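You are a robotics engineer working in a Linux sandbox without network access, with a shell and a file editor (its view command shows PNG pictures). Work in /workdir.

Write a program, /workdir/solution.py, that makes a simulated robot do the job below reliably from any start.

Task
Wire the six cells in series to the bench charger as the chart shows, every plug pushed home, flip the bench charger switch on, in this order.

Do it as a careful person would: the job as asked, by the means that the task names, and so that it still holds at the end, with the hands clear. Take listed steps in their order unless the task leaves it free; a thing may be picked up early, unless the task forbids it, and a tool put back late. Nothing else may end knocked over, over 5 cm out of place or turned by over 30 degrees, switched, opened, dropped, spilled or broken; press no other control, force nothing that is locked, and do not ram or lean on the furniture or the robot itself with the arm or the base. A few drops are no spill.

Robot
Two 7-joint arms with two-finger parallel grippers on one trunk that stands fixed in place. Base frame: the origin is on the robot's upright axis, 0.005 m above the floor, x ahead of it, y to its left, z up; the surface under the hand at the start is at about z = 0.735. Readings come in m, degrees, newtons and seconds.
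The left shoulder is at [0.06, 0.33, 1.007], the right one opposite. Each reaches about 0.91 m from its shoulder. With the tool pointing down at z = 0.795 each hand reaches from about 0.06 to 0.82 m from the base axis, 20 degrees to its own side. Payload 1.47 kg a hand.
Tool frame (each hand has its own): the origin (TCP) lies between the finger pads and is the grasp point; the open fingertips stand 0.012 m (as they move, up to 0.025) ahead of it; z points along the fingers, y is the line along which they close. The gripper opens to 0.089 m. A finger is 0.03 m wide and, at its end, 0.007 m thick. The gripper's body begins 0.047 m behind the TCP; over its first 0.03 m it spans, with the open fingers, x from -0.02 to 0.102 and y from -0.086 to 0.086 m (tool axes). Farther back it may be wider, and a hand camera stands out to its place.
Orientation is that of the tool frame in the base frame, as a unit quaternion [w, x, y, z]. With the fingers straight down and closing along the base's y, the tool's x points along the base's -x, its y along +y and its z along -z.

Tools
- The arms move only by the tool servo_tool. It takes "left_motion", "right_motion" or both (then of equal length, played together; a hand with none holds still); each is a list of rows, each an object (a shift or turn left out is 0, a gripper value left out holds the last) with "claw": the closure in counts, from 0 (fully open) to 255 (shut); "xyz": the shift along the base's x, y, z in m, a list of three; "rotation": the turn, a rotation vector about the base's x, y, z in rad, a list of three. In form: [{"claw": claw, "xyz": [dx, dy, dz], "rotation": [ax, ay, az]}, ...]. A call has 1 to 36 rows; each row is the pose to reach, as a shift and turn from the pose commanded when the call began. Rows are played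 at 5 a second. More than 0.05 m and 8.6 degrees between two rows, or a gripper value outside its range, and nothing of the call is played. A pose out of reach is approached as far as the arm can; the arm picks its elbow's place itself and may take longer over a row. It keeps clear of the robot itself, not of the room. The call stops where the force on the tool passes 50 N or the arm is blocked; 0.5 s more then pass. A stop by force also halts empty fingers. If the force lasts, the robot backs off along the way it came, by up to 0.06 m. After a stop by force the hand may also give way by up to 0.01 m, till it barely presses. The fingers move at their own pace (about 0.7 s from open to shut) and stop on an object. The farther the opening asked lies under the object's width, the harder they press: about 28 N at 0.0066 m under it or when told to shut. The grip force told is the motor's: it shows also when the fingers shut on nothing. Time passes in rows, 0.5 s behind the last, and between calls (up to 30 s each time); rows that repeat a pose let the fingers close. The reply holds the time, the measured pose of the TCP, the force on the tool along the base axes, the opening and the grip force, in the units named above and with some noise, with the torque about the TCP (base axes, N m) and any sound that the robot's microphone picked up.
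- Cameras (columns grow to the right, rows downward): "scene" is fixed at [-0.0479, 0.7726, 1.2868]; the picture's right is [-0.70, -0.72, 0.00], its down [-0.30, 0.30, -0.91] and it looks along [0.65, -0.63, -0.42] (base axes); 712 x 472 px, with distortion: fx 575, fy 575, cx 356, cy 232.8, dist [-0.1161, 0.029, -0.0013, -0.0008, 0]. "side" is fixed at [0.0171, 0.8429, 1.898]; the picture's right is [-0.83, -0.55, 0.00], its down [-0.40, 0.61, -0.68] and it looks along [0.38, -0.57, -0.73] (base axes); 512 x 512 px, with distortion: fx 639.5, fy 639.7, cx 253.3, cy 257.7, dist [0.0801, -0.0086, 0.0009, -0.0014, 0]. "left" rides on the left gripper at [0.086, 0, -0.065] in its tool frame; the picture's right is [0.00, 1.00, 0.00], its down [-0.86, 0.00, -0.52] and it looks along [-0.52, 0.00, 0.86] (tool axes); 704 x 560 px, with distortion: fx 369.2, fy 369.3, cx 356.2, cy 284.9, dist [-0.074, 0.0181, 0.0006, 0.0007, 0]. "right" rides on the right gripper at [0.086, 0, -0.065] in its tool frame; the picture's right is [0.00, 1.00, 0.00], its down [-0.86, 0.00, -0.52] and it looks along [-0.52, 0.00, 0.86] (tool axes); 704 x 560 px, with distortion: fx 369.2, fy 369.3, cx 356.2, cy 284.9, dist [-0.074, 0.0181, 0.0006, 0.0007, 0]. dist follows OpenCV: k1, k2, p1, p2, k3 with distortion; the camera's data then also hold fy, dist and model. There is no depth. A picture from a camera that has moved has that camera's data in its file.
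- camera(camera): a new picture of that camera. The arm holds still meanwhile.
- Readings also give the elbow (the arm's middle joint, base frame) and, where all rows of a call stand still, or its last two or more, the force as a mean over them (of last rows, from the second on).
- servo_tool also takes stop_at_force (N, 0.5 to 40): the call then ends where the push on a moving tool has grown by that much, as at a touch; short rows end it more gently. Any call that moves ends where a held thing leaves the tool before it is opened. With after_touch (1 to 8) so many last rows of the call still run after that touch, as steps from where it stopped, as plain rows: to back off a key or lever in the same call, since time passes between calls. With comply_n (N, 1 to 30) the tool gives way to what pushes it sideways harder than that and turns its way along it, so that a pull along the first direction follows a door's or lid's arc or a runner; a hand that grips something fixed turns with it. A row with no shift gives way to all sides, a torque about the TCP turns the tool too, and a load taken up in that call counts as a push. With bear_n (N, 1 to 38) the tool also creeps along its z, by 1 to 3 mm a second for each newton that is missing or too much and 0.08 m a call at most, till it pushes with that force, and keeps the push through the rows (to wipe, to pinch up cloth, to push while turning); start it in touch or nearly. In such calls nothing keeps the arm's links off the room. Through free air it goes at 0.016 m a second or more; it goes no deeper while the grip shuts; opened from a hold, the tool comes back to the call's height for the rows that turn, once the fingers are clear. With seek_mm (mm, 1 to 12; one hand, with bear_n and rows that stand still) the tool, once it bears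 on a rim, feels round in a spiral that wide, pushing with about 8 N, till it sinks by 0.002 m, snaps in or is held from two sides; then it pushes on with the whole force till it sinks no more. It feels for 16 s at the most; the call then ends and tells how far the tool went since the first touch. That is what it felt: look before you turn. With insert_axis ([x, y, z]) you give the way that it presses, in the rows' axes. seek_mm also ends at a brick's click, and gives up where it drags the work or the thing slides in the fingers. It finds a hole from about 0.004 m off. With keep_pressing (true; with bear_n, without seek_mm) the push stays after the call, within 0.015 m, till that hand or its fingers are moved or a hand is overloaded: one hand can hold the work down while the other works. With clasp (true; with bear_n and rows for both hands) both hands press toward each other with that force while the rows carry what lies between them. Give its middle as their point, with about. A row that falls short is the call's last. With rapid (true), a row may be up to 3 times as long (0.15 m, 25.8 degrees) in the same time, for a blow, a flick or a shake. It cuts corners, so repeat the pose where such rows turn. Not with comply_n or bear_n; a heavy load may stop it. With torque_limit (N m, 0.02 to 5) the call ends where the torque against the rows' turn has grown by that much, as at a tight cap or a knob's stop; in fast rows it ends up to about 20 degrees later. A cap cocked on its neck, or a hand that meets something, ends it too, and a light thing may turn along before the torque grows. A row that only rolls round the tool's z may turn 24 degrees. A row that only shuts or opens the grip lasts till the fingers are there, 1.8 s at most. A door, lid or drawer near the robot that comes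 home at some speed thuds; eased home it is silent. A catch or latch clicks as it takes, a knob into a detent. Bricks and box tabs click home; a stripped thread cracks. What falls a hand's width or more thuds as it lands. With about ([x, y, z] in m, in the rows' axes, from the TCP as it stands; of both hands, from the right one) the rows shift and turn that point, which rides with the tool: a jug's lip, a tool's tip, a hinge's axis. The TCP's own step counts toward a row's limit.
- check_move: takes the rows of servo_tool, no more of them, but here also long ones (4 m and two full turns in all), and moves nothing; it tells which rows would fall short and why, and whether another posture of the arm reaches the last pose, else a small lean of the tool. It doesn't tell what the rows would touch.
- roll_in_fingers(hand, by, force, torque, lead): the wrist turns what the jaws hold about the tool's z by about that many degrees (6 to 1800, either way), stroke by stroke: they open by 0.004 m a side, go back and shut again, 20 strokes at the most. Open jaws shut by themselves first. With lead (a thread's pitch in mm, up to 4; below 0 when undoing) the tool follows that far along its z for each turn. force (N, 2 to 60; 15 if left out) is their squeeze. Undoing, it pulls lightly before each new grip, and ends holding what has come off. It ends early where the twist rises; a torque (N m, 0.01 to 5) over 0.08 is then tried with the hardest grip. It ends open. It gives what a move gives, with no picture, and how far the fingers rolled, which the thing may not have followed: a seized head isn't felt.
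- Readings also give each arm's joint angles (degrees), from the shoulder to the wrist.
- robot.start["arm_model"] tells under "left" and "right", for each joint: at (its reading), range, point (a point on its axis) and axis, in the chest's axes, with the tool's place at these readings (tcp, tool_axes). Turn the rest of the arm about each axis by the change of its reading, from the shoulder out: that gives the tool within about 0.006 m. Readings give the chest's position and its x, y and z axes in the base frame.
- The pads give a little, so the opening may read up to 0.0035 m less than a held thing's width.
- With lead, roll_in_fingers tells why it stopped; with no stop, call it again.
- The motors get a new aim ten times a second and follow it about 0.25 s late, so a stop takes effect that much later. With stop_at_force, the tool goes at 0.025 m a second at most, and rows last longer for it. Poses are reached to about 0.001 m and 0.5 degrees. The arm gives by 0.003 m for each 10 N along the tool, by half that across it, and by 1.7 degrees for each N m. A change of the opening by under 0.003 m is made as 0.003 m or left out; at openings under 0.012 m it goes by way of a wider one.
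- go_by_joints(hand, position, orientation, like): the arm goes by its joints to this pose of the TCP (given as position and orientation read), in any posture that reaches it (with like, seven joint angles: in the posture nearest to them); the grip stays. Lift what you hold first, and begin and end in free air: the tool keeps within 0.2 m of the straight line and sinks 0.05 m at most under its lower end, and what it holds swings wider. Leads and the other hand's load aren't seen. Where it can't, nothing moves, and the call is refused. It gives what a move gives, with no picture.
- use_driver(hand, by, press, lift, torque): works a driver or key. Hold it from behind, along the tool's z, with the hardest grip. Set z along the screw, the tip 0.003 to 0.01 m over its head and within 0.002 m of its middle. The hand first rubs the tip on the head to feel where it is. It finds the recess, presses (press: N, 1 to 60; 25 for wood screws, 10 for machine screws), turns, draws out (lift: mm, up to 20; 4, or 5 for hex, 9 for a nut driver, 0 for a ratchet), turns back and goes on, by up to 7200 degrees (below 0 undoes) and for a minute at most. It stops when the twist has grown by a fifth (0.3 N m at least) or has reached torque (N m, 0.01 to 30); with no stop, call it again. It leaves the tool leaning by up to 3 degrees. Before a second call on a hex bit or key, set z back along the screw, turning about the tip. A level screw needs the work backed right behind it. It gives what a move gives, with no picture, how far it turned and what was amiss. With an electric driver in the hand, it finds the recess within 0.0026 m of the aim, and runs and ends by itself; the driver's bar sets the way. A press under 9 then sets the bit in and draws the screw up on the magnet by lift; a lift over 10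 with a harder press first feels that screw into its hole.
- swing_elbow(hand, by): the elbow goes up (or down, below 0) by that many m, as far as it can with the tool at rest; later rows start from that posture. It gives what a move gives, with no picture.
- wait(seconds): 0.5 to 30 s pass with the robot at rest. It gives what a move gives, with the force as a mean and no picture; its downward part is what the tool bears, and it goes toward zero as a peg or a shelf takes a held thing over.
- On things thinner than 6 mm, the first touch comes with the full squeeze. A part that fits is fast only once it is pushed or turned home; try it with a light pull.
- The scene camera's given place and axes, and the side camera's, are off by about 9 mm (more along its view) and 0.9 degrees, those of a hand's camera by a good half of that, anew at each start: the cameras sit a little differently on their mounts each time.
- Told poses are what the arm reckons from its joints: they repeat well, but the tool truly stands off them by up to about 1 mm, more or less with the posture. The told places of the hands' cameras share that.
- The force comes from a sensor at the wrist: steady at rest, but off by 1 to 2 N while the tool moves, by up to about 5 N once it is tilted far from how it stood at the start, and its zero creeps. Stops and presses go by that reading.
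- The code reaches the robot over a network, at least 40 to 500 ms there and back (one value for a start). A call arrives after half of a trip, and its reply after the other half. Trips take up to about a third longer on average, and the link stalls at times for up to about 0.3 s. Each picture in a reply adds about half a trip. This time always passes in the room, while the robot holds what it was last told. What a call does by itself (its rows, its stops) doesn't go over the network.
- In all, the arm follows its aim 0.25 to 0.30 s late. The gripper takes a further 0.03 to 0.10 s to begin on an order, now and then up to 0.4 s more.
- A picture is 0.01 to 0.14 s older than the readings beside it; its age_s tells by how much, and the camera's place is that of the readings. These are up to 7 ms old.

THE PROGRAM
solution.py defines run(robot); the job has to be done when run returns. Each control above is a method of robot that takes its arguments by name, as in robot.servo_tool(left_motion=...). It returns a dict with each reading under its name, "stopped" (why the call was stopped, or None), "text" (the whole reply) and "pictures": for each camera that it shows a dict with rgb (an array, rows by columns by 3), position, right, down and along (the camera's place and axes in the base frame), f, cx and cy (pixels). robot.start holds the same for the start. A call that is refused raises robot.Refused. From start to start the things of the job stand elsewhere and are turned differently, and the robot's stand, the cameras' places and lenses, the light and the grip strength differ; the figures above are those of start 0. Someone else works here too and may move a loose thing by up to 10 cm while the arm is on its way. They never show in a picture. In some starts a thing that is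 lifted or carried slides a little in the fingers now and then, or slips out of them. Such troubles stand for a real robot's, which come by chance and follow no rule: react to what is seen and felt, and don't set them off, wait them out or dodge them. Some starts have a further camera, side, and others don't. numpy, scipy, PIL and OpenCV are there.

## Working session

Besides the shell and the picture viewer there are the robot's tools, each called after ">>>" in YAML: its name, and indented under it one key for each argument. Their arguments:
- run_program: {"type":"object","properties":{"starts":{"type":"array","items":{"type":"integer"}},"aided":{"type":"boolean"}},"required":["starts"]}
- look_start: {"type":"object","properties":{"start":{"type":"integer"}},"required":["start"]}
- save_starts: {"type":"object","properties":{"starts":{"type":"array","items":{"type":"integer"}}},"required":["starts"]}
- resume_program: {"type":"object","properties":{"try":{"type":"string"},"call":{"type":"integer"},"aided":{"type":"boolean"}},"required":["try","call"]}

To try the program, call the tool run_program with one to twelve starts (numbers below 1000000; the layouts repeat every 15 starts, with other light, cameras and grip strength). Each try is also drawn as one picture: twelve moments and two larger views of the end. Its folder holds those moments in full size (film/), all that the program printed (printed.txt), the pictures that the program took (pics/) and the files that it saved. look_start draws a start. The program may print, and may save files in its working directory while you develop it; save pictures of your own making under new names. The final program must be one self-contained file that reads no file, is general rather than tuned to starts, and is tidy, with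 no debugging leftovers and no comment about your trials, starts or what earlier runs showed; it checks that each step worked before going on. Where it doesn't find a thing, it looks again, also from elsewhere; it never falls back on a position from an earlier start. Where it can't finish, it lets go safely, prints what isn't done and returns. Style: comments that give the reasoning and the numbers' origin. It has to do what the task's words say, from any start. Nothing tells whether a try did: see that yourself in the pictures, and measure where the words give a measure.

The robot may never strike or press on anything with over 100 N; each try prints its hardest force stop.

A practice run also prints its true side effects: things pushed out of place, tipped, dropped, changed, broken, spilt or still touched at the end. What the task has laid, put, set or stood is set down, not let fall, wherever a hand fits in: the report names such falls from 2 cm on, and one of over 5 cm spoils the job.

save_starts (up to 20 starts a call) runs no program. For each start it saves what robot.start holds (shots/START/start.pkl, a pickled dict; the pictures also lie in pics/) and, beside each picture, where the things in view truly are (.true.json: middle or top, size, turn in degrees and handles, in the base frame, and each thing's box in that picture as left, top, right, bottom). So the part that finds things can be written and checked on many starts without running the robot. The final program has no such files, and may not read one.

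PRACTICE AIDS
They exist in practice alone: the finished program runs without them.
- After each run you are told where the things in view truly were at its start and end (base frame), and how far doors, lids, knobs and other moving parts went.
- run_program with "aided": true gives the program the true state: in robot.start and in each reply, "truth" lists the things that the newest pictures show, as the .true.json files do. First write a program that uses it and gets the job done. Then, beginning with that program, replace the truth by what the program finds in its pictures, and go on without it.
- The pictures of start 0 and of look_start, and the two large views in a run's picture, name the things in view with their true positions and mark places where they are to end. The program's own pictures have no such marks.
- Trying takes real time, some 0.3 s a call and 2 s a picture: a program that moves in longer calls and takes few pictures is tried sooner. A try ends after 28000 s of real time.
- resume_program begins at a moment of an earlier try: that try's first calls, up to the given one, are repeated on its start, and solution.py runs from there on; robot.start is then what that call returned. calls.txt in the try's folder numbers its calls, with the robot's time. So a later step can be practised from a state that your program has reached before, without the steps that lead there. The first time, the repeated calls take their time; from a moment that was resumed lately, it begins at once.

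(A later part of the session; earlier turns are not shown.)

```bash
cd /workdir && cat src/b_rig.py src/c_plugs.py src/z_dev.py
```

```text
# ------------------------------------------------------- cells and charger

# The sockets as the chart draws them, in a frame in the middle of the cells,
# x away from the robot and y to its left: cells 1 to 3 from right to left at
# the back, 4 to 6 from left to right in front. The cells stand 0.09 apart, and
# a cell's sockets 0.042. Plus sockets are red.
SOCKETS = {"charger+": (0.048, -0.191), "charger-": (-0.020, -0.191)}
for _cell, (_x, _y) in enumerate([(1, -1), (1, 0), (1, 1), (-1, 1), (-1, 0), (-1, -1)], 1):
    SOCKETS[f"{_cell}+"] = (0.045 * _x, 0.09 * _y - 0.021 * _x)
    SOCKETS[f"{_cell}-"] = (0.045 * _x, 0.09 * _y + 0.021 * _x)
SOCKETS = {name: np.array([x, y, 0]) for name, (x, y) in SOCKETS.items()}
ROCKER, LAMP = (-0.020, -0.252, 0.002), (0.048, -0.252, -0.004)      # on the charger, beside its sockets
SOCKET_HEIGHT = 0.096       # of the sockets' tops over the bench
BENCH_ROUGHLY = 0.74        # from the robot's data; only a first guess for the calibration


def red_sockets(view, z):
    """The pixels of the plus sockets, by name, from red patches that form the chart's pattern."""
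    red = (likeness(view.rgb, "red") > 0.4).astype(np.uint8)
    spots = []
    for outline in cv2.findContours(red, cv2.RETR_EXTERNAL, cv2.CHAIN_APPROX_NONE)[0]:
        if len(outline) > 20:
            flat = view.at_height(outline.astype(float), z)[:, :2].astype(np.float32)
            (x, y), size, _ = cv2.minAreaRect(flat * 1000)
            filled = cv2.contourArea(flat * 1000) / max(size[0] * size[1], 1)
            if 15 < min(size) and max(size) < 36 and filled > 0.7:      # a block is 20 mm square
                spots.append([x / 1000, y / 1000, z])
    spots = np.array(spots)
    names = [name for name in SOCKETS if name.endswith("+")]
    model = np.array([SOCKETS[name] for name in names])
    best, found = 0, {}
    for spot, anchor, yaw in itertools.product(spots, model, range(-30, 31, 2)):
        laid = (model - anchor) @ turn(Z, yaw).T + spot
        gaps = np.linalg.norm(laid[:, None] - spots, axis=2)
        score = np.maximum(0, 1 - (gaps.min(1) / 0.02) ** 2).sum()
        if score > best:
            best = score
            found = {name: view.project(spots[gap.argmin()])
                     for name, gap in zip(names, gaps) if gap.min() < 0.018}
    return found if len(found) >= 5 else {}


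def socket_ring(view, guess, reach):
    """The pixel of a socket's metal ring (radius 3 mm) within reach of the guess, or None."""
    step = 0.00025
    rgb, valid, points = view.flatten(guess, X, Y, (reach + 0.007,) * 2, step)
    radius = np.hypot(*np.mgrid[-28:29, -28:29]) * step
    ring = np.exp(-0.5 * ((radius - 0.003) / 0.0005) ** 2).astype(np.float32)
    # The bore is left out, as it is dark or glints depending on the light.
    counted = ((radius > 0.0024) & (radius < 0.007)).astype(np.float32)
    match = cv2.matchTemplate(np.ascontiguousarray(rgb[..., 1]), ring, cv2.TM_CCOEFF_NORMED, mask=counted)
    match = np.nan_to_num(match, posinf=0, neginf=0)
    match *= ndimage.minimum_filter(valid, 33)[28:-28, 28:-28]
    i, j = np.unravel_index(match.argmax(), match.shape)
    if match[i, j] < 0.62 or not (0 < i < match.shape[0] - 1 and 0 < j < match.shape[1] - 1):
        return None
    shift = parabola(*match[i, j - 1:j + 2]) * X + parabola(*match[i - 1:i + 2, j]) * Y
    return view.project(points[i + 28, j + 28] + shift * step)


def parabola(before, peak, after):
    """Where the top lies between three samples, in samples from the middle one."""
    return np.clip(0.5 * (after - before) / np.maximum(2 * peak - before - after, 1e-9), -0.5, 0.5)


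def adjust(sightings, sockets, lenses):
    """Bundle adjustment: the sockets' places and both cameras' mount errors, in place.

    Each view may also be off a little as a whole, as the arm is from its told pose.
    """
    names = list(sockets)
    count = len(names)

    def unpack(x):
        for k, lens in enumerate(lenses):
            lens.error = x[6 * k:6 * k + 6] * np.repeat([0.01, 0.005], 3)      # the mounts' scatter
        places = np.c_[x[13:13 + 2 * count].reshape(-1, 2), np.full(count, x[12])] / 1000
        return dict(zip(names, places)), x[13 + 2 * count:].reshape(-1, 3)

    def misfit(x):
        places, slack = unpack(x)
        parts = [x[:12], slack.ravel()]
        for (view, seen), off in zip(sightings, slack):
            points = np.array([places[name] for name in seen]) + off * 0.0004
            parts.append((view.project(points) - list(seen.values())).ravel() / 0.3)
        parts += [(places[name] - sockets[name]) / 0.05 for name in names]
        return np.concatenate(parts)

    first = np.array([sockets[name] for name in names]) * 1000
    start = np.r_[np.zeros(12), first[0, 2], first[:, :2].ravel(), np.zeros(3 * len(sightings))]
    start = least_squares(misfit, start, max_nfev=4).x
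    sockets.update(unpack(least_squares(misfit, start, loss="soft_l1", max_nfev=15).x)[0])


def calibrate(views, lenses):
    """All sockets' places from views of both hands; this also sets the lenses' errors."""
    z = BENCH_ROUGHLY + SOCKET_HEIGHT
    sightings = [(view, seen) for view in views if (seen := red_sockets(view, z))]
    if any(sum(view.lens is lens for view, _ in sightings) < 2 for lens in lenses):
        raise Trouble("the cells were not found in the pictures")
    sockets = {name: view.at_height(pixel, z)[0] for view, seen in sightings for name, pixel in seen.items()}
    adjust(sightings, sockets, lenses)
    rig = Rig(sockets)
    sockets = {name: rig.place(spot) for name, spot in SOCKETS.items()}
    for reach in (0.008, 0.003):
        sightings = []
        for view in views:
            rings = {name: socket_ring(view, place, reach) for name, place in sockets.items()}
            rings = {name: pixel for name, pixel in rings.items() if pixel is not None}
            if len(rings) >= 3:
                sightings.append((view, rings))
        adjust(sightings, sockets, lenses)
    unseen = [name for name in sockets if sum(name in seen for _, seen in sightings) < 2]
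    if unseen:
        raise Trouble(f"the sockets {unseen} were not found")
    log("rings", [len(s) for _, s in sightings], "rms", [round(float(np.std([v.project(sockets[n]) - p for n, p in s.items()], axis=0).mean()), 2) for v, s in sightings])  #dev
    return sockets


class Rig:
    """The cells and the charger as found: the sockets, and the frame of the whole group."""

    def __init__(self, sockets):
        self.sockets = sockets
        self.yaw, self.middle = fit_rigid(np.array([SOCKETS[name] for name in sockets]),
                                          np.array(list(sockets.values())))
        self.axes = turn(Z, self.yaw)
        self.bench = self.middle[2] - SOCKET_HEIGHT
        # What the hands keep off, as lowest and highest corners in this frame: the cells,
        # their wooden corner blocks, the charger, the plugs, and the room that the chart may take up.
        self.boxes = [((-0.084, -0.135, -0.1), (0.084, 0.135, 0)), ((-0.1, -0.15, -0.1), (0.1, 0.15, -0.075)),
                      ((-0.068, -0.284, -0.1), (0.083, -0.163, 0.003)), ((-0.052, -0.198, 0), (0.055, 0.118, 0.04)),
                      ((0.11, -0.4, -0.1), (0.35, 0.07, 0)), ((0.15, -0.4, 0), (0.35, 0.07, 0.17))]

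    def place(self, local):
        return self.middle + np.asarray(local) @ self.axes.T

    def local(self, points):
        return (points - self.middle) @ self.axes

    def clearance(self, points):
        """How far points are from the nearest box; below 0 inside one."""
        low, high = np.array(self.boxes).transpose(1, 0, 2)
        local = self.local(points)[..., None, :]
        return np.maximum(low - local, local - high).max(-1).min(-1)

    def hides(self, point, view):
        return self.clearance(np.linspace(point, view.position, 60)).min() < 0

    def rocker(self, view):
        """The middle of the charger's orange rocker, or None; a lead across it does not shift that."""
        rgb, valid, points = view.flatten(self.place(ROCKER), *self.axes.T[:2], (0.025, 0.02), 0.001)
        orange = self.local(points[ndimage.binary_opening(likeness(rgb, "orange") > 0.3) & valid])
        log("rocker", len(orange), len(orange) and (orange.min(0), orange.max(0)))  #dev
        if len(orange) < 100 or np.ptp(orange[:, 0]) < 0.018:
            return None
        return self.place((orange.min(0) + orange.max(0)) / 2)

    def lamp(self, view):
        """How much brighter the lamp is than the teal top around it."""
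        red = view.flatten(self.place(LAMP), X, Y, (0.012, 0.012), 0.001)[0][..., 0]
        return cv2.blur(red, (3, 3)).max() - np.median(red)


# ------------------------------------------------------------------- plugs

# A plug's outline, measured in close pictures: its radius against the distance
# from the body's face. In turn: pin, body, cone, sleeve and cable.
PROFILE = np.array([(-18, 0.7), (-15.5, 1.9), (-0.01, 1.9), (0, 6), (30, 6), (33.5, 3.6),
                    (40, 2.6), (40.01, 2.1)]).T / 1000
PIN, BODY, RADIUS = 0.018, 0.030, 0.006


class Plug:
    """A plug's pose: the middle of its body's face, and the unit vector toward its cable."""

    def __init__(self, face, tail, score=0.0):
        self.face, self.tail, self.score = np.asarray(face, float), unit(np.asarray(tail, float)), score

    def at(self, distance):
        return self.face + np.multiply.outer(distance, self.tail)

    @property
    def middle(self):
        return self.at(BODY / 2)

    def placed(self, position, axes):
        """From a tool's frame into the base frame."""
        return Plug(position + axes @ self.face, axes @ self.tail, self.score)

    def within(self, position, axes):
        """From the base frame into a tool's frame."""
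        return Plug((self.face - position) @ axes, self.tail @ axes, self.score)

    def __repr__(self):  #dev
        return f"Plug({self.face.round(4)}, {self.tail.round(3)}, {self.score:.2f})"  #dev


def stencil(angle, step):
    """Weights that sum to 1 over a plug's coloured shape and to -1 over a band around it."""
    n = round(0.033 / step)
    down, across = np.mgrid[-n:n + 1, -n:n + 1] * step
    cos, sin = np.cos(np.radians(angle)), np.sin(np.radians(angle))
    along, aside = down * cos + across * sin + BODY / 2, np.abs(across * cos - down * sin)
    outside = np.maximum(aside - np.interp(np.maximum(along, 0), *PROFILE), -along)
    # The middle counts less, since a bare cable fills that too.
    shape = ramp(-outside, 0, 0.001) * (along < 0.044) * np.where((aside < 0.002) & (along < BODY), 0.5, 1)
    band = ramp(outside, 0.0002, 0.0012) * ramp(-outside, -0.0045, -0.0035) * (along < 0.044)
    # The face and the shoulders count more, since only they fix the place along the axis.
    ends = 1 + 2 * (np.abs(along) < 0.004) + (np.abs(along - 0.032) < 0.007)
    return (ends * (shape / (ends * shape).sum() - band / (ends * band).sum())).astype(np.float32)


def plugs_on_plane(view, colour, middle, across, down, half_size, angles, step=0.001, least=0.5):
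    """What looks like a plug lying in that plane, best first; angles count from down to across."""
    rgb, valid, points = view.flatten(middle, across, down, half_size, step)
    like = likeness(rgb, colour).astype(np.float32)
    if colour == "black":
        like[~valid] = 0.3      # the fingers are black too, so they speak neither for nor against
    best, best_angle = np.zeros_like(like), np.zeros_like(like)
    for angle in angles:
        match = cv2.filter2D(like, -1, stencil(angle, step), borderType=cv2.BORDER_CONSTANT)
        best_angle[match > best] = angle
        best = np.maximum(best, match)
    peaks = (best > least) & valid & (best == ndimage.maximum_filter(best, round(0.016 / step)))
    found = []
    for point, angle, score in zip(points[peaks], np.radians(best_angle[peaks]), best[peaks]):
        tail = down * np.cos(angle) + across * np.sin(angle)
        found.append(Plug(point - tail * BODY / 2, tail, score))
    return sorted(found, key=lambda plug: -plug.score)


def hanging_plugs(view, colour, guess, reach):
    """What looks like a plug hanging within reach of the guess, best first. Its size tells how far off it is."""
    sight = (guess - view.position) * [1, 1, 0]
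    distance, across = np.linalg.norm(sight), unit(np.cross(sight, Z))
    found = []
    # Planes 12 % apart in depth: the stencil bears that much difference in size.
    for depth in np.exp(np.arange(np.log(max(distance - reach, 0.08)), np.log(distance + reach), 0.12)):
        middle = view.position + (guess - view.position) * depth / distance
        found += plugs_on_plane(view, colour, middle, across, Z, (reach + 0.03,) * 2, range(-36, 37, 6))
    near = [plug for plug in found if np.linalg.norm(plug.middle - guess) < reach + 0.015]
    return sorted(near, key=lambda plug: -plug.score)


def triangulate(views, plugs):
    """The plug that agrees with what each view found, whose depths are only rough."""
    rays = [unit(plug.middle - view.position) for view, plug in zip(views, plugs)]
    squares = [np.eye(3) - np.outer(ray, ray) for ray in rays]
    middle = np.linalg.solve(sum(squares), sum(s @ view.position for s, view in zip(squares, views)))
    tail = np.linalg.svd([np.cross(ray, plug.tail) for ray, plug in zip(rays, plugs)])[2][2]
    tail = tail * np.sign(tail @ plugs[0].tail)
    return Plug(middle - tail * BODY / 2, tail)


def outline(plug, view):
    """Points on the plug's outline as this camera sees it, and the outward normals there."""
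    eye = view.position - plug.face
    aside = unit(np.cross(plug.tail, eye))
    along = np.array([-15, -13, -11, -9, -7, -5, 1.5, 3, 4.5, 8, 13, 18, 23, 27, 31, 31.7, 32.4, 36, 38]) / 1000
    radius = np.interp(along, *PROFILE)[:, None]
    slope = (radius - np.interp(along + 1e-4, *PROFILE)[:, None]) / 1e-4
    # The body ends in its near rim where the face is turned away, else in its far rim.
    bulge = np.cross(aside, plug.tail) * np.sign(eye @ plug.tail)
    arc = np.radians([-50, -40, -30, 30, 40, 50])[:, None]
    points = [plug.at(along) + radius * aside, plug.at(along) - radius * aside,
              plug.face + RADIUS * (np.sin(arc) * aside + np.cos(arc) * bulge), [plug.at(-PIN)] * 3]
    normals = [slope * plug.tail + aside, slope * plug.tail - aside, np.tile(-plug.tail, (9, 1))]
    return np.concatenate(points), unit(np.concatenate(normals))


def edges_near(view, image, points, normals, reach):
    """For each outline point, the contrast along its normal within reach pixels of it."""
    pixels = view.project(points)
    ways = unit(view.project(points + 1e-4 * normals) - pixels)
    steps = np.arange(-reach - 1, reach + 1.1, 0.5)
    # Three lines side by side calm the grain.
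    spots = (pixels[:, None, None] + steps[:, None, None] * ways[:, None, None]
             + np.array([-1.5, 0, 1.5])[:, None] * (ways[:, ::-1] * [1, -1])[:, None, None])
    colours = cv2.remap(image, spots.reshape(len(points), -1, 2).astype(np.float32), None, cv2.INTER_LINEAR)
    colours = colours.reshape(len(points), -1, 3, 3).mean(2)
    return pixels, ways, steps[2:-2], np.linalg.norm(colours[:, 4:] - colours[:, :-4], axis=2)


def fit_plug(views, plug, holder=None):
    """The plug's pose refined so that its outline lies on edges in all views.

    With holder, the pose of the tool that has it, the plug stays midway between
    the pads, and what the fingers hide is left out. The score is the share of
    the outline that met an edge, in the worst view.
    """
    images, first = [view.rgb for view in views], plug
    sideways = np.linalg.svd(first.tail[None])[2][1:]

    def unpack(x):
        # Each view has a shift of its own (the arm's error) and a swelling (the lens's blur).
        return Plug(first.face + x[:3] * 0.02, first.tail + x[3:5] @ sideways * 0.2), x[5:].reshape(-1, 4)

    def gaps(x):
        moved, slack = unpack(x)
        return [((view.project(outline(moved, view)[0] + off[:3] * 0.0003) - edge) * way).sum(1) + off[3] * 0.4
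                for view, off, (edge, way, _, _) in zip(views, slack, matches)]

    def misfit(x):
        parts = [x] + [gap * weight / 0.6 for gap, (_, _, weight, _) in zip(gaps(x), matches)]
        if holder:
            parts.append(unpack(x)[0].within(*holder).at(np.array([0.01, BODY]))[:, 1] / 0.0004)
        return np.concatenate(parts)

    x = np.zeros(5 + 4 * len(views))
    for reach in (7, 5, 3, 2):
        plug, slack = unpack(x)
        matches = []
        for view, image, off in zip(views, images, slack):
            points, normals = outline(plug, view)
            pixels, ways, steps, contrast = edges_near(view, image, points + off[:3] * 0.0003, normals, reach)
            peaks = contrast * (contrast == ndimage.maximum_filter1d(contrast, 3, axis=1))
            best = 1 + (np.tanh(peaks / 40) * np.exp(-0.5 * (steps / reach) ** 2))[:, 1:-1].argmax(1)
            rows = np.arange(len(best))
            shift = steps[best] + 0.5 * parabola(*(contrast[rows, best + k] for k in (-1, 0, 1)))
            seen = view.shows(pixels, 2) & ~behind_fingers(points, view, holder)
            matches.append((pixels + shift[:, None] * ways, ways, ramp(peaks[rows, best], 6, 20) * seen, seen))
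        x = least_squares(misfit, x, loss="soft_l1" if reach > 3 else "cauchy", f_scale=1.5, max_nfev=8).x
    plug = unpack(x)[0]
    plug.score = min(((np.abs(gap) < 1.2) & (weight > 0.3)).sum() / max(seen.sum(), 12)
                     for gap, (_, _, weight, seen) in zip(gaps(x), matches))
    plug.debug = (matches, gaps(x), x)  #dev
    return plug


def behind_fingers(points, view, holder):
    """Which points the holding hand's fingers (0.03 wide, up to 0.014 thick) hide from the camera."""
    hidden = np.zeros(points.shape[:-1], bool)
    if holder:
        position, axes = holder
        for way in np.linspace(0, 0.03, 7):
            spot = (points + way * unit(view.position - points) - position) @ axes
            hidden |= ((np.abs(spot[..., 0]) < 0.016) & (spot[..., 2] < 0.026)
                       & (np.abs(np.abs(spot[..., 1]) - 0.013) < 0.0075))
    return hidden


def held_plug(views, colour, holder, guess):
    """The plug in the holder's fingers, in the tool frame.

    It may have slid or turned between the pads, so all poses in their midplane
    within 9 mm and 24 degrees of the guess are rated by the edges and the
    colour under their outline, and the best one is refined.
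    """
    position, axes = holder
    grid = np.arange(-9, 9.1, 0.6) / 1000
    shifts = (grid[:, None, None] * axes[:, 0] + grid[:, None] * axes[:, 2]).reshape(-1, 1, 3)
    maps = [(edge_strengths(view.rgb), likeness(view.rgb, colour)) for view in views]
    best = None
    for angle in range(-24, 25, 3):
        tail = turn(Y, angle) @ guess.tail
        plug = Plug(guess.at(0.02) - 0.02 * tail, tail).placed(position, axes)
        rating = -0.05 * ((shifts[:, 0] / 0.009) ** 2).sum(1) - 0.05 * (angle / 24) ** 2
        for view, (strengths, like) in zip(views, maps):
            points, normals = outline(plug, view)
            way = view.project(points + 1e-4 * normals) - view.project(points)
            sector = np.round(np.arctan2(way[:, 1], way[:, 0]) / np.pi * 8).astype(int) % 8
            u, v = view.indices(points + shifts)
            evidence = strengths[sector, v, u]
            u, v = view.indices(points - 0.0015 * normals + shifts)
            on_body = (points - plug.face) @ plug.tail > -0.001
            evidence = np.where(on_body, evidence * (0.5 + 0.7 * like[v, u]), evidence)
            rating += np.where(behind_fingers(points + shifts, view, holder), 0.45, evidence).mean(1)
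        if best is None or rating.max() > best.score:
            best = Plug(plug.face + shifts[rating.argmax(), 0], plug.tail, rating.max())
    return fit_plug(views, best, holder).within(position, axes)


def edge_strengths(rgb):
    """From 0 to 1, how clear an edge runs within 2 pixels, for eight directions of its normal."""
    dx, dy = (cv2.Sobel(rgb, cv2.CV_32F, *order) / 4 for order in ((1, 0), (0, 1)))
    whole = np.sqrt((dx * dx + dy * dy).sum(2))
    strengths = []
    for angle in np.arange(8) * np.pi / 8:
        aligned = np.linalg.norm(dx * np.float32(np.cos(angle)) + dy * np.float32(np.sin(angle)), axis=2)
        strength = ramp(whole, 8, 30) * ramp(aligned / (whole + 1e-6), 0.88, 0.96)
        strengths.append(cv2.GaussianBlur(cv2.dilate(strength, np.ones((3, 3))), (0, 0), 1))
    return np.array(strengths)




# ===== practice only =====
import pickle as _pk, time as _time, traceback as _tb, base64 as _b64, copy as _copy
np.set_printoptions(precision=4, suppress=True, linewidth=250, legacy="1.25")
_S = {"n": 0, "t": 0.0, "k": 0, "t0": _time.time()}
def log(*a):
    with open("log.txt", "a") as f: print("[%d %.0f]" % (_S["n"], _S["t"]), *a, file=f)
class _P(_pk.Pickler):
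    def persistent_id(self, o):
        if isinstance(o, type) and o.__name__ in ("View", "Lens", "Plug", "Rig"): return ("class", o.__name__)
        if isinstance(o, np.ndarray) and o.dtype == np.uint8 and o.ndim == 3: return ("png", cv2.imencode(".png", o)[1].tobytes())
class _U(_pk.Unpickler):
    def persistent_load(self, p):
        return globals()[p[1]] if p[0] == "class" else cv2.imdecode(np.frombuffer(p[1], np.uint8), 1)
def keep(tag, obj):
    with open("k%04d_%s.pk" % (_S["n"], tag), "wb") as f: _P(f).dump(obj)
def checkpoint(job):
    keep("state", ({k: v for k, v in vars(job).items() if k != "arms"}, {k: v for k, v in vars(job.arms).items() if k not in ("robot", "reading")}))
    log("CHECKPOINT")
class _Robot:
    def __init__(s, r): s.r = r; s.start = r.start; s.Refused = r.Refused
    def __getattr__(s, name):
        def call(**kw):
            t = _time.time()
            try: r = getattr(s.r, name)(**kw)
            except s.r.Refused as e:
                log("REFUSED", name, e); raise
            _S["n"] += 1; _S["t"] = r.get("t", _S["t"])
            hs = [h for h in HANDS if h + "_motion" in kw or kw.get("hand") == h or name == "wait"]
            opts = {k: v for k, v in kw.items() if not k.endswith("_motion") and k not in ("hand", "position", "orientation", "like")}
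            o = "  . %s %s %.0fs" % (name[:5], opts or "", _time.time() - t)
            for h in hs:
                o += " | %s %s F%s op %.4f/%.0f J%s e%s" % (h[0].upper(), r[h + "_position"], r[h + "_force"], r[h + "_opening"], r[h + "_finger_force"], np.round(r[h + "_joint angles"]).astype(int).tolist(), np.round(r[h + "_elbow"], 2).tolist())
            if r.get("stopped"): o += " STOPPED " + str(r["stopped"])
            if name == "camera": o += str([(t["centre"]) for t in r.get("truth", []) if t["centre"][2] > 0.77 and "plug" in t["name"]])
            else: o += "".join(" >> " + x[:400] for x in r["text"].split("\n") if x and not x.startswith(("left_", "right_", "chest", "t:", "stopped", "truth", "left joints", "right joints")))
            log(o.replace(", ", ","))
            return r
        return call
_run = run
def run(robot):
    try:
        if RESUME:
            import io
            _S["n"] = RESUME[0]
            def init(self, robot):
                j, a = _U(io.BytesIO(_b64.b64decode(RESUME[1]))).load()
                self.arms = Arms.__new__(Arms); vars(self.arms).update(a); vars(self).update(j)
                self.arms.robot = robot; self.arms.wait(0.5)
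            Job.__init__ = init
        (globals().get("trial") or _run)(_Robot(robot))
    except Exception:
        log(_tb.format_exc()); print(_tb.format_exc().strip().split("\n")[-1][-150:])
    print("calls", _S["n"], "sim", _S["t"], "real", round(_time.time() - _S["t0"]))
```

```bash
cd /workdir && cat sm.py lg.py hv.py dev.py build.py ed.py; ls runs | tail -40
```

```text
"""sm.py RUN [START]: one line per step"""
import sys,re,glob,numpy as np
def nums(s): return [float(x) for x in re.findall(r'-?\d+\.\d*(?:e-?\d+)?',s)]
for d in sorted(glob.glob('runs/%03d_start%s'%(int(sys.argv[1]),sys.argv[2] if len(sys.argv)>2 and sys.argv[2].isdigit() else '*'))):
    print('==',d);o='';brief='t' in sys.argv
    for l in open(d+'/log.txt'):
        m=re.match(r'\[(\d+) \d+\] (.*)',l)
        if not m: continue
        n,s=m.groups();s=re.sub(r" >> (stops so far|hardest press)[^>]*","",s);v=nums(s)
        if s.startswith(('TROUBLE','NOTE','REFUSED','Traceback')): o+='\n   !![%s] %s\n   '%(n,s[:170])
        elif 'leant' in s or 'thud' in s or 'passed' in s or 'left the tool' in s or 'hardest' in s: o+='\n   ![%s] %s\n   '%(n,s[max(s.find('STOPPED'),s.find('>>')) if 'STOPPED' not in s else s.find('STOPPED'):][:170])
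        elif brief: pass
        elif s.startswith('close'): o+='\n[%s] pick(%.2f,%.2f s%.2f)'%(n,v[0],v[1],v[6]) if v else '\n[%s] pick none'%n
        elif s.startswith('fit'): o+=' [%s]lean%.0f@%.0f s%.2f'%(n,np.degrees(np.arccos(min(v[5],1))),np.degrees(np.arctan2(v[4],v[3])),v[6])
        elif s.startswith('held'): o+=' %s%.0f s%.2f'%(s[5].upper(),v[7],v[6])
        elif s.startswith('again'): o+=' ag(%.1f,%.1f s%.2f)'%(v[7]*1e3,v[9]*1e3,v[6])
        elif s.startswith('socket'): o+=' [%s]%s(%.1f)'%(n,s.split()[2].replace('charger','c'),np.hypot(*v[:2])*1e3)
        elif s.startswith('entered'): o+=' in%.0f'%(v[2]*1e3)
        elif s.startswith('push '): o+=' P'+s.split()[1]
        elif s.startswith('pushed'): o+='>%.0f(%.1f,%.1f)'%(v[2]*1e3,v[0]*1e3,v[1]*1e3)
    print(re.sub(r'\n\s*\n','\n',o).strip('\n'))
import sys,re,glob
d=glob.glob(f'/workdir/runs/{int(sys.argv[1]):03d}_start{sys.argv[2]}')[0]
a,b=(int(sys.argv[3]),int(sys.argv[4])) if len(sys.argv)>4 else (0,99999)
fl=sys.argv[-1] if sys.argv[-1].isalpha() else ''
n=0
for l in open(d+'/log.txt'):
    m=re.match(r'\[(\d+) ',l)
    if m: n=int(m[1])
    if not a<=n<=b: continue
    if '  . ' in l and 'c' not in fl and 'heard' not in l: continue
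    if ('CHECKPOINT' in l or 'plans' in l) and 'p' not in fl: continue
    if 'camer' in l and l.rstrip().endswith('[]'): continue
    l=re.sub(r" >> (stops so far|hardest press)[^>]*","",l).replace("it sank and bears again,or is held from two sides","sank").replace("STOPPED stopped in ","STOP ").replace("tool went since the first touch","went")
    if 'j' not in fl: l=re.sub(r' J\[.*?\] e\[.*?\]','',l)
    l=l.replace('; the commanded pose is now the measured one','').replace("the force on the tool changed by as much as was asked; the commanded pose now lies on the row's line,as far along as the tool got",'touch').replace(",'insert_axis': [0,0,-1]",'')
    print(l.rstrip()[:600])
"""hv.py RUN START:CALL ...  shows the hanging views up to that call"""
from dev import *
ims=[]
for a in sys.argv[2:]:
    s,c=a.split(':');fs=[f for f in sorted(glob.glob('runs/%03d_start%s/k*_hang.pk'%(int(sys.argv[1]),s))) if int(os.path.basename(f)[1:5])<=int(c)][-3:]
    for f in fs:
        v,c,g,r=kept(f); p=hanging_plugs(v,c,g,r); o=u8(v.rgb).copy(); print(f,p[:1],g)
        if p:
            for q in v.project(outline(p[0],v)[0]): cv2.circle(o,tuple(q.astype(int).tolist()),1,(255,255,0),-1)
        ims.append(o[::-1,::-1][:400,100:600])
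sheet(ims,3,'a.png',0.8)
import glob,pickle,json,time,sys,os
import numpy as np, cv2
np.set_printoptions(precision=4,suppress=True,linewidth=180)
def log(*a): print(*a)
for f in sorted(glob.glob('/workdir/src/[a-y]_*.py')): exec(compile(open(f).read(),f,'exec'))
from common import sheet,load
def views_of(d,lens=None):
    lens=lens or {h:Lens() for h in HANDS};V={}
    for f in sorted(glob.glob(d+'/p0*.pkl')):
        r=pickle.load(open(f,'rb'));h=list(r['pictures'])[0]
        if h in HANDS: V[int(os.path.basename(f)[1:4])]=View(r['pictures'][h],lens[h],r.get('state',{}).get(h+'_opening',0.089)); V[int(os.path.basename(f)[1:4])].r=r
    return V,lens
def draw(v,plug,holder=None,half=110,k=2,gamma=0.7):
    c=v.project(plug.at(0.01));u0,v0=(c-half).astype(int)
    M=np.array([[k,0,-k*u0],[0,k,-k*v0]],float)
    o=cv2.warpAffine((255*(v.rgb.clip(0,255)/255)**gamma).astype(np.uint8),M,(2*half*k,2*half*k),flags=cv2.INTER_CUBIC)
    P,N=outline(plug,v);px=v.project(P);ok=v.shows(px,2)&~behind_fingers(P,v,holder)
    for p,g in zip(px,ok): cv2.circle(o,tuple(np.round((p-[u0,v0])*k*16).astype(int).tolist()),16,(255,255,0) if g else (255,0,255),-1,cv2.LINE_AA,4)
    return o
def keep(*a): pass
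class _U(pickle.Unpickler):
    def persistent_load(self,p): return globals()[p[1]] if p[0]=='class' else cv2.imdecode(np.frombuffer(p[1],np.uint8),1)
def kept(f): return _U(open(f,'rb')).load()
def u8(a,g=1): return (255*(np.clip(a,0,255)/255)**g).astype(np.uint8)
"""build.py [final] [resume=runs/..../k0012_state.pk] [trial=file.py]"""
import sys,glob,base64,os,re
a=dict((x.split('=')+[1])[:2] for x in sys.argv[1:])
s=''.join(open(f).read() for f in sorted(glob.glob('/workdir/src/[a-y]_*.py')))
if 'final' in a:
    s=''.join(l for l in s.splitlines(True) if not l.rstrip().endswith('#dev'))
else:
    s+=open('/workdir/src/z_dev.py').read()
    r=a.get('resume')
    s+='RESUME = %r\n'%((int(os.path.basename(r)[1:5]),base64.b64encode(open(r,'rb').read()).decode()) if r else None,)
    if 'trial' in a: s+=open(a['trial']).read()
compile(s,'solution.py','exec')
open('/workdir/solution.py','w').write(s);print(len(s.splitlines()),'lines')
def sub(f,a,b):
    f='/workdir/src/'+f; s=open(f).read(); assert s.count(a)==1,(f,a,s.count(a)); open(f,'w').write(s.replace(a,b))
def between(f,a,b,new):
    f='/workdir/src/'+f; s=open(f).read(); i=s.index(a); j=s.index(b,i) if b else len(s); open(f,'w').write(s[:i]+new+s[j:])
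A,B,C,D,E='a_base.py b_rig.py c_plugs.py d_arms.py e_job.py'.split()
002_start0
003_start0
004_start0
005_start0
006_start0
007_start0
008_start13
008_start2
008_start4
008_start7
009_start0
009_start13
009_start2
009_start7
010_start13
011_start0
011_start13
011_start2
011_start7
012_start0
012_start13
012_start2
012_start7
013_start7
014_start101
014_start102
014_start103
014_start104
014_start105
014_start106
014_start108
014_start109
014_start110
014_start111
014_start112
014_start113
```

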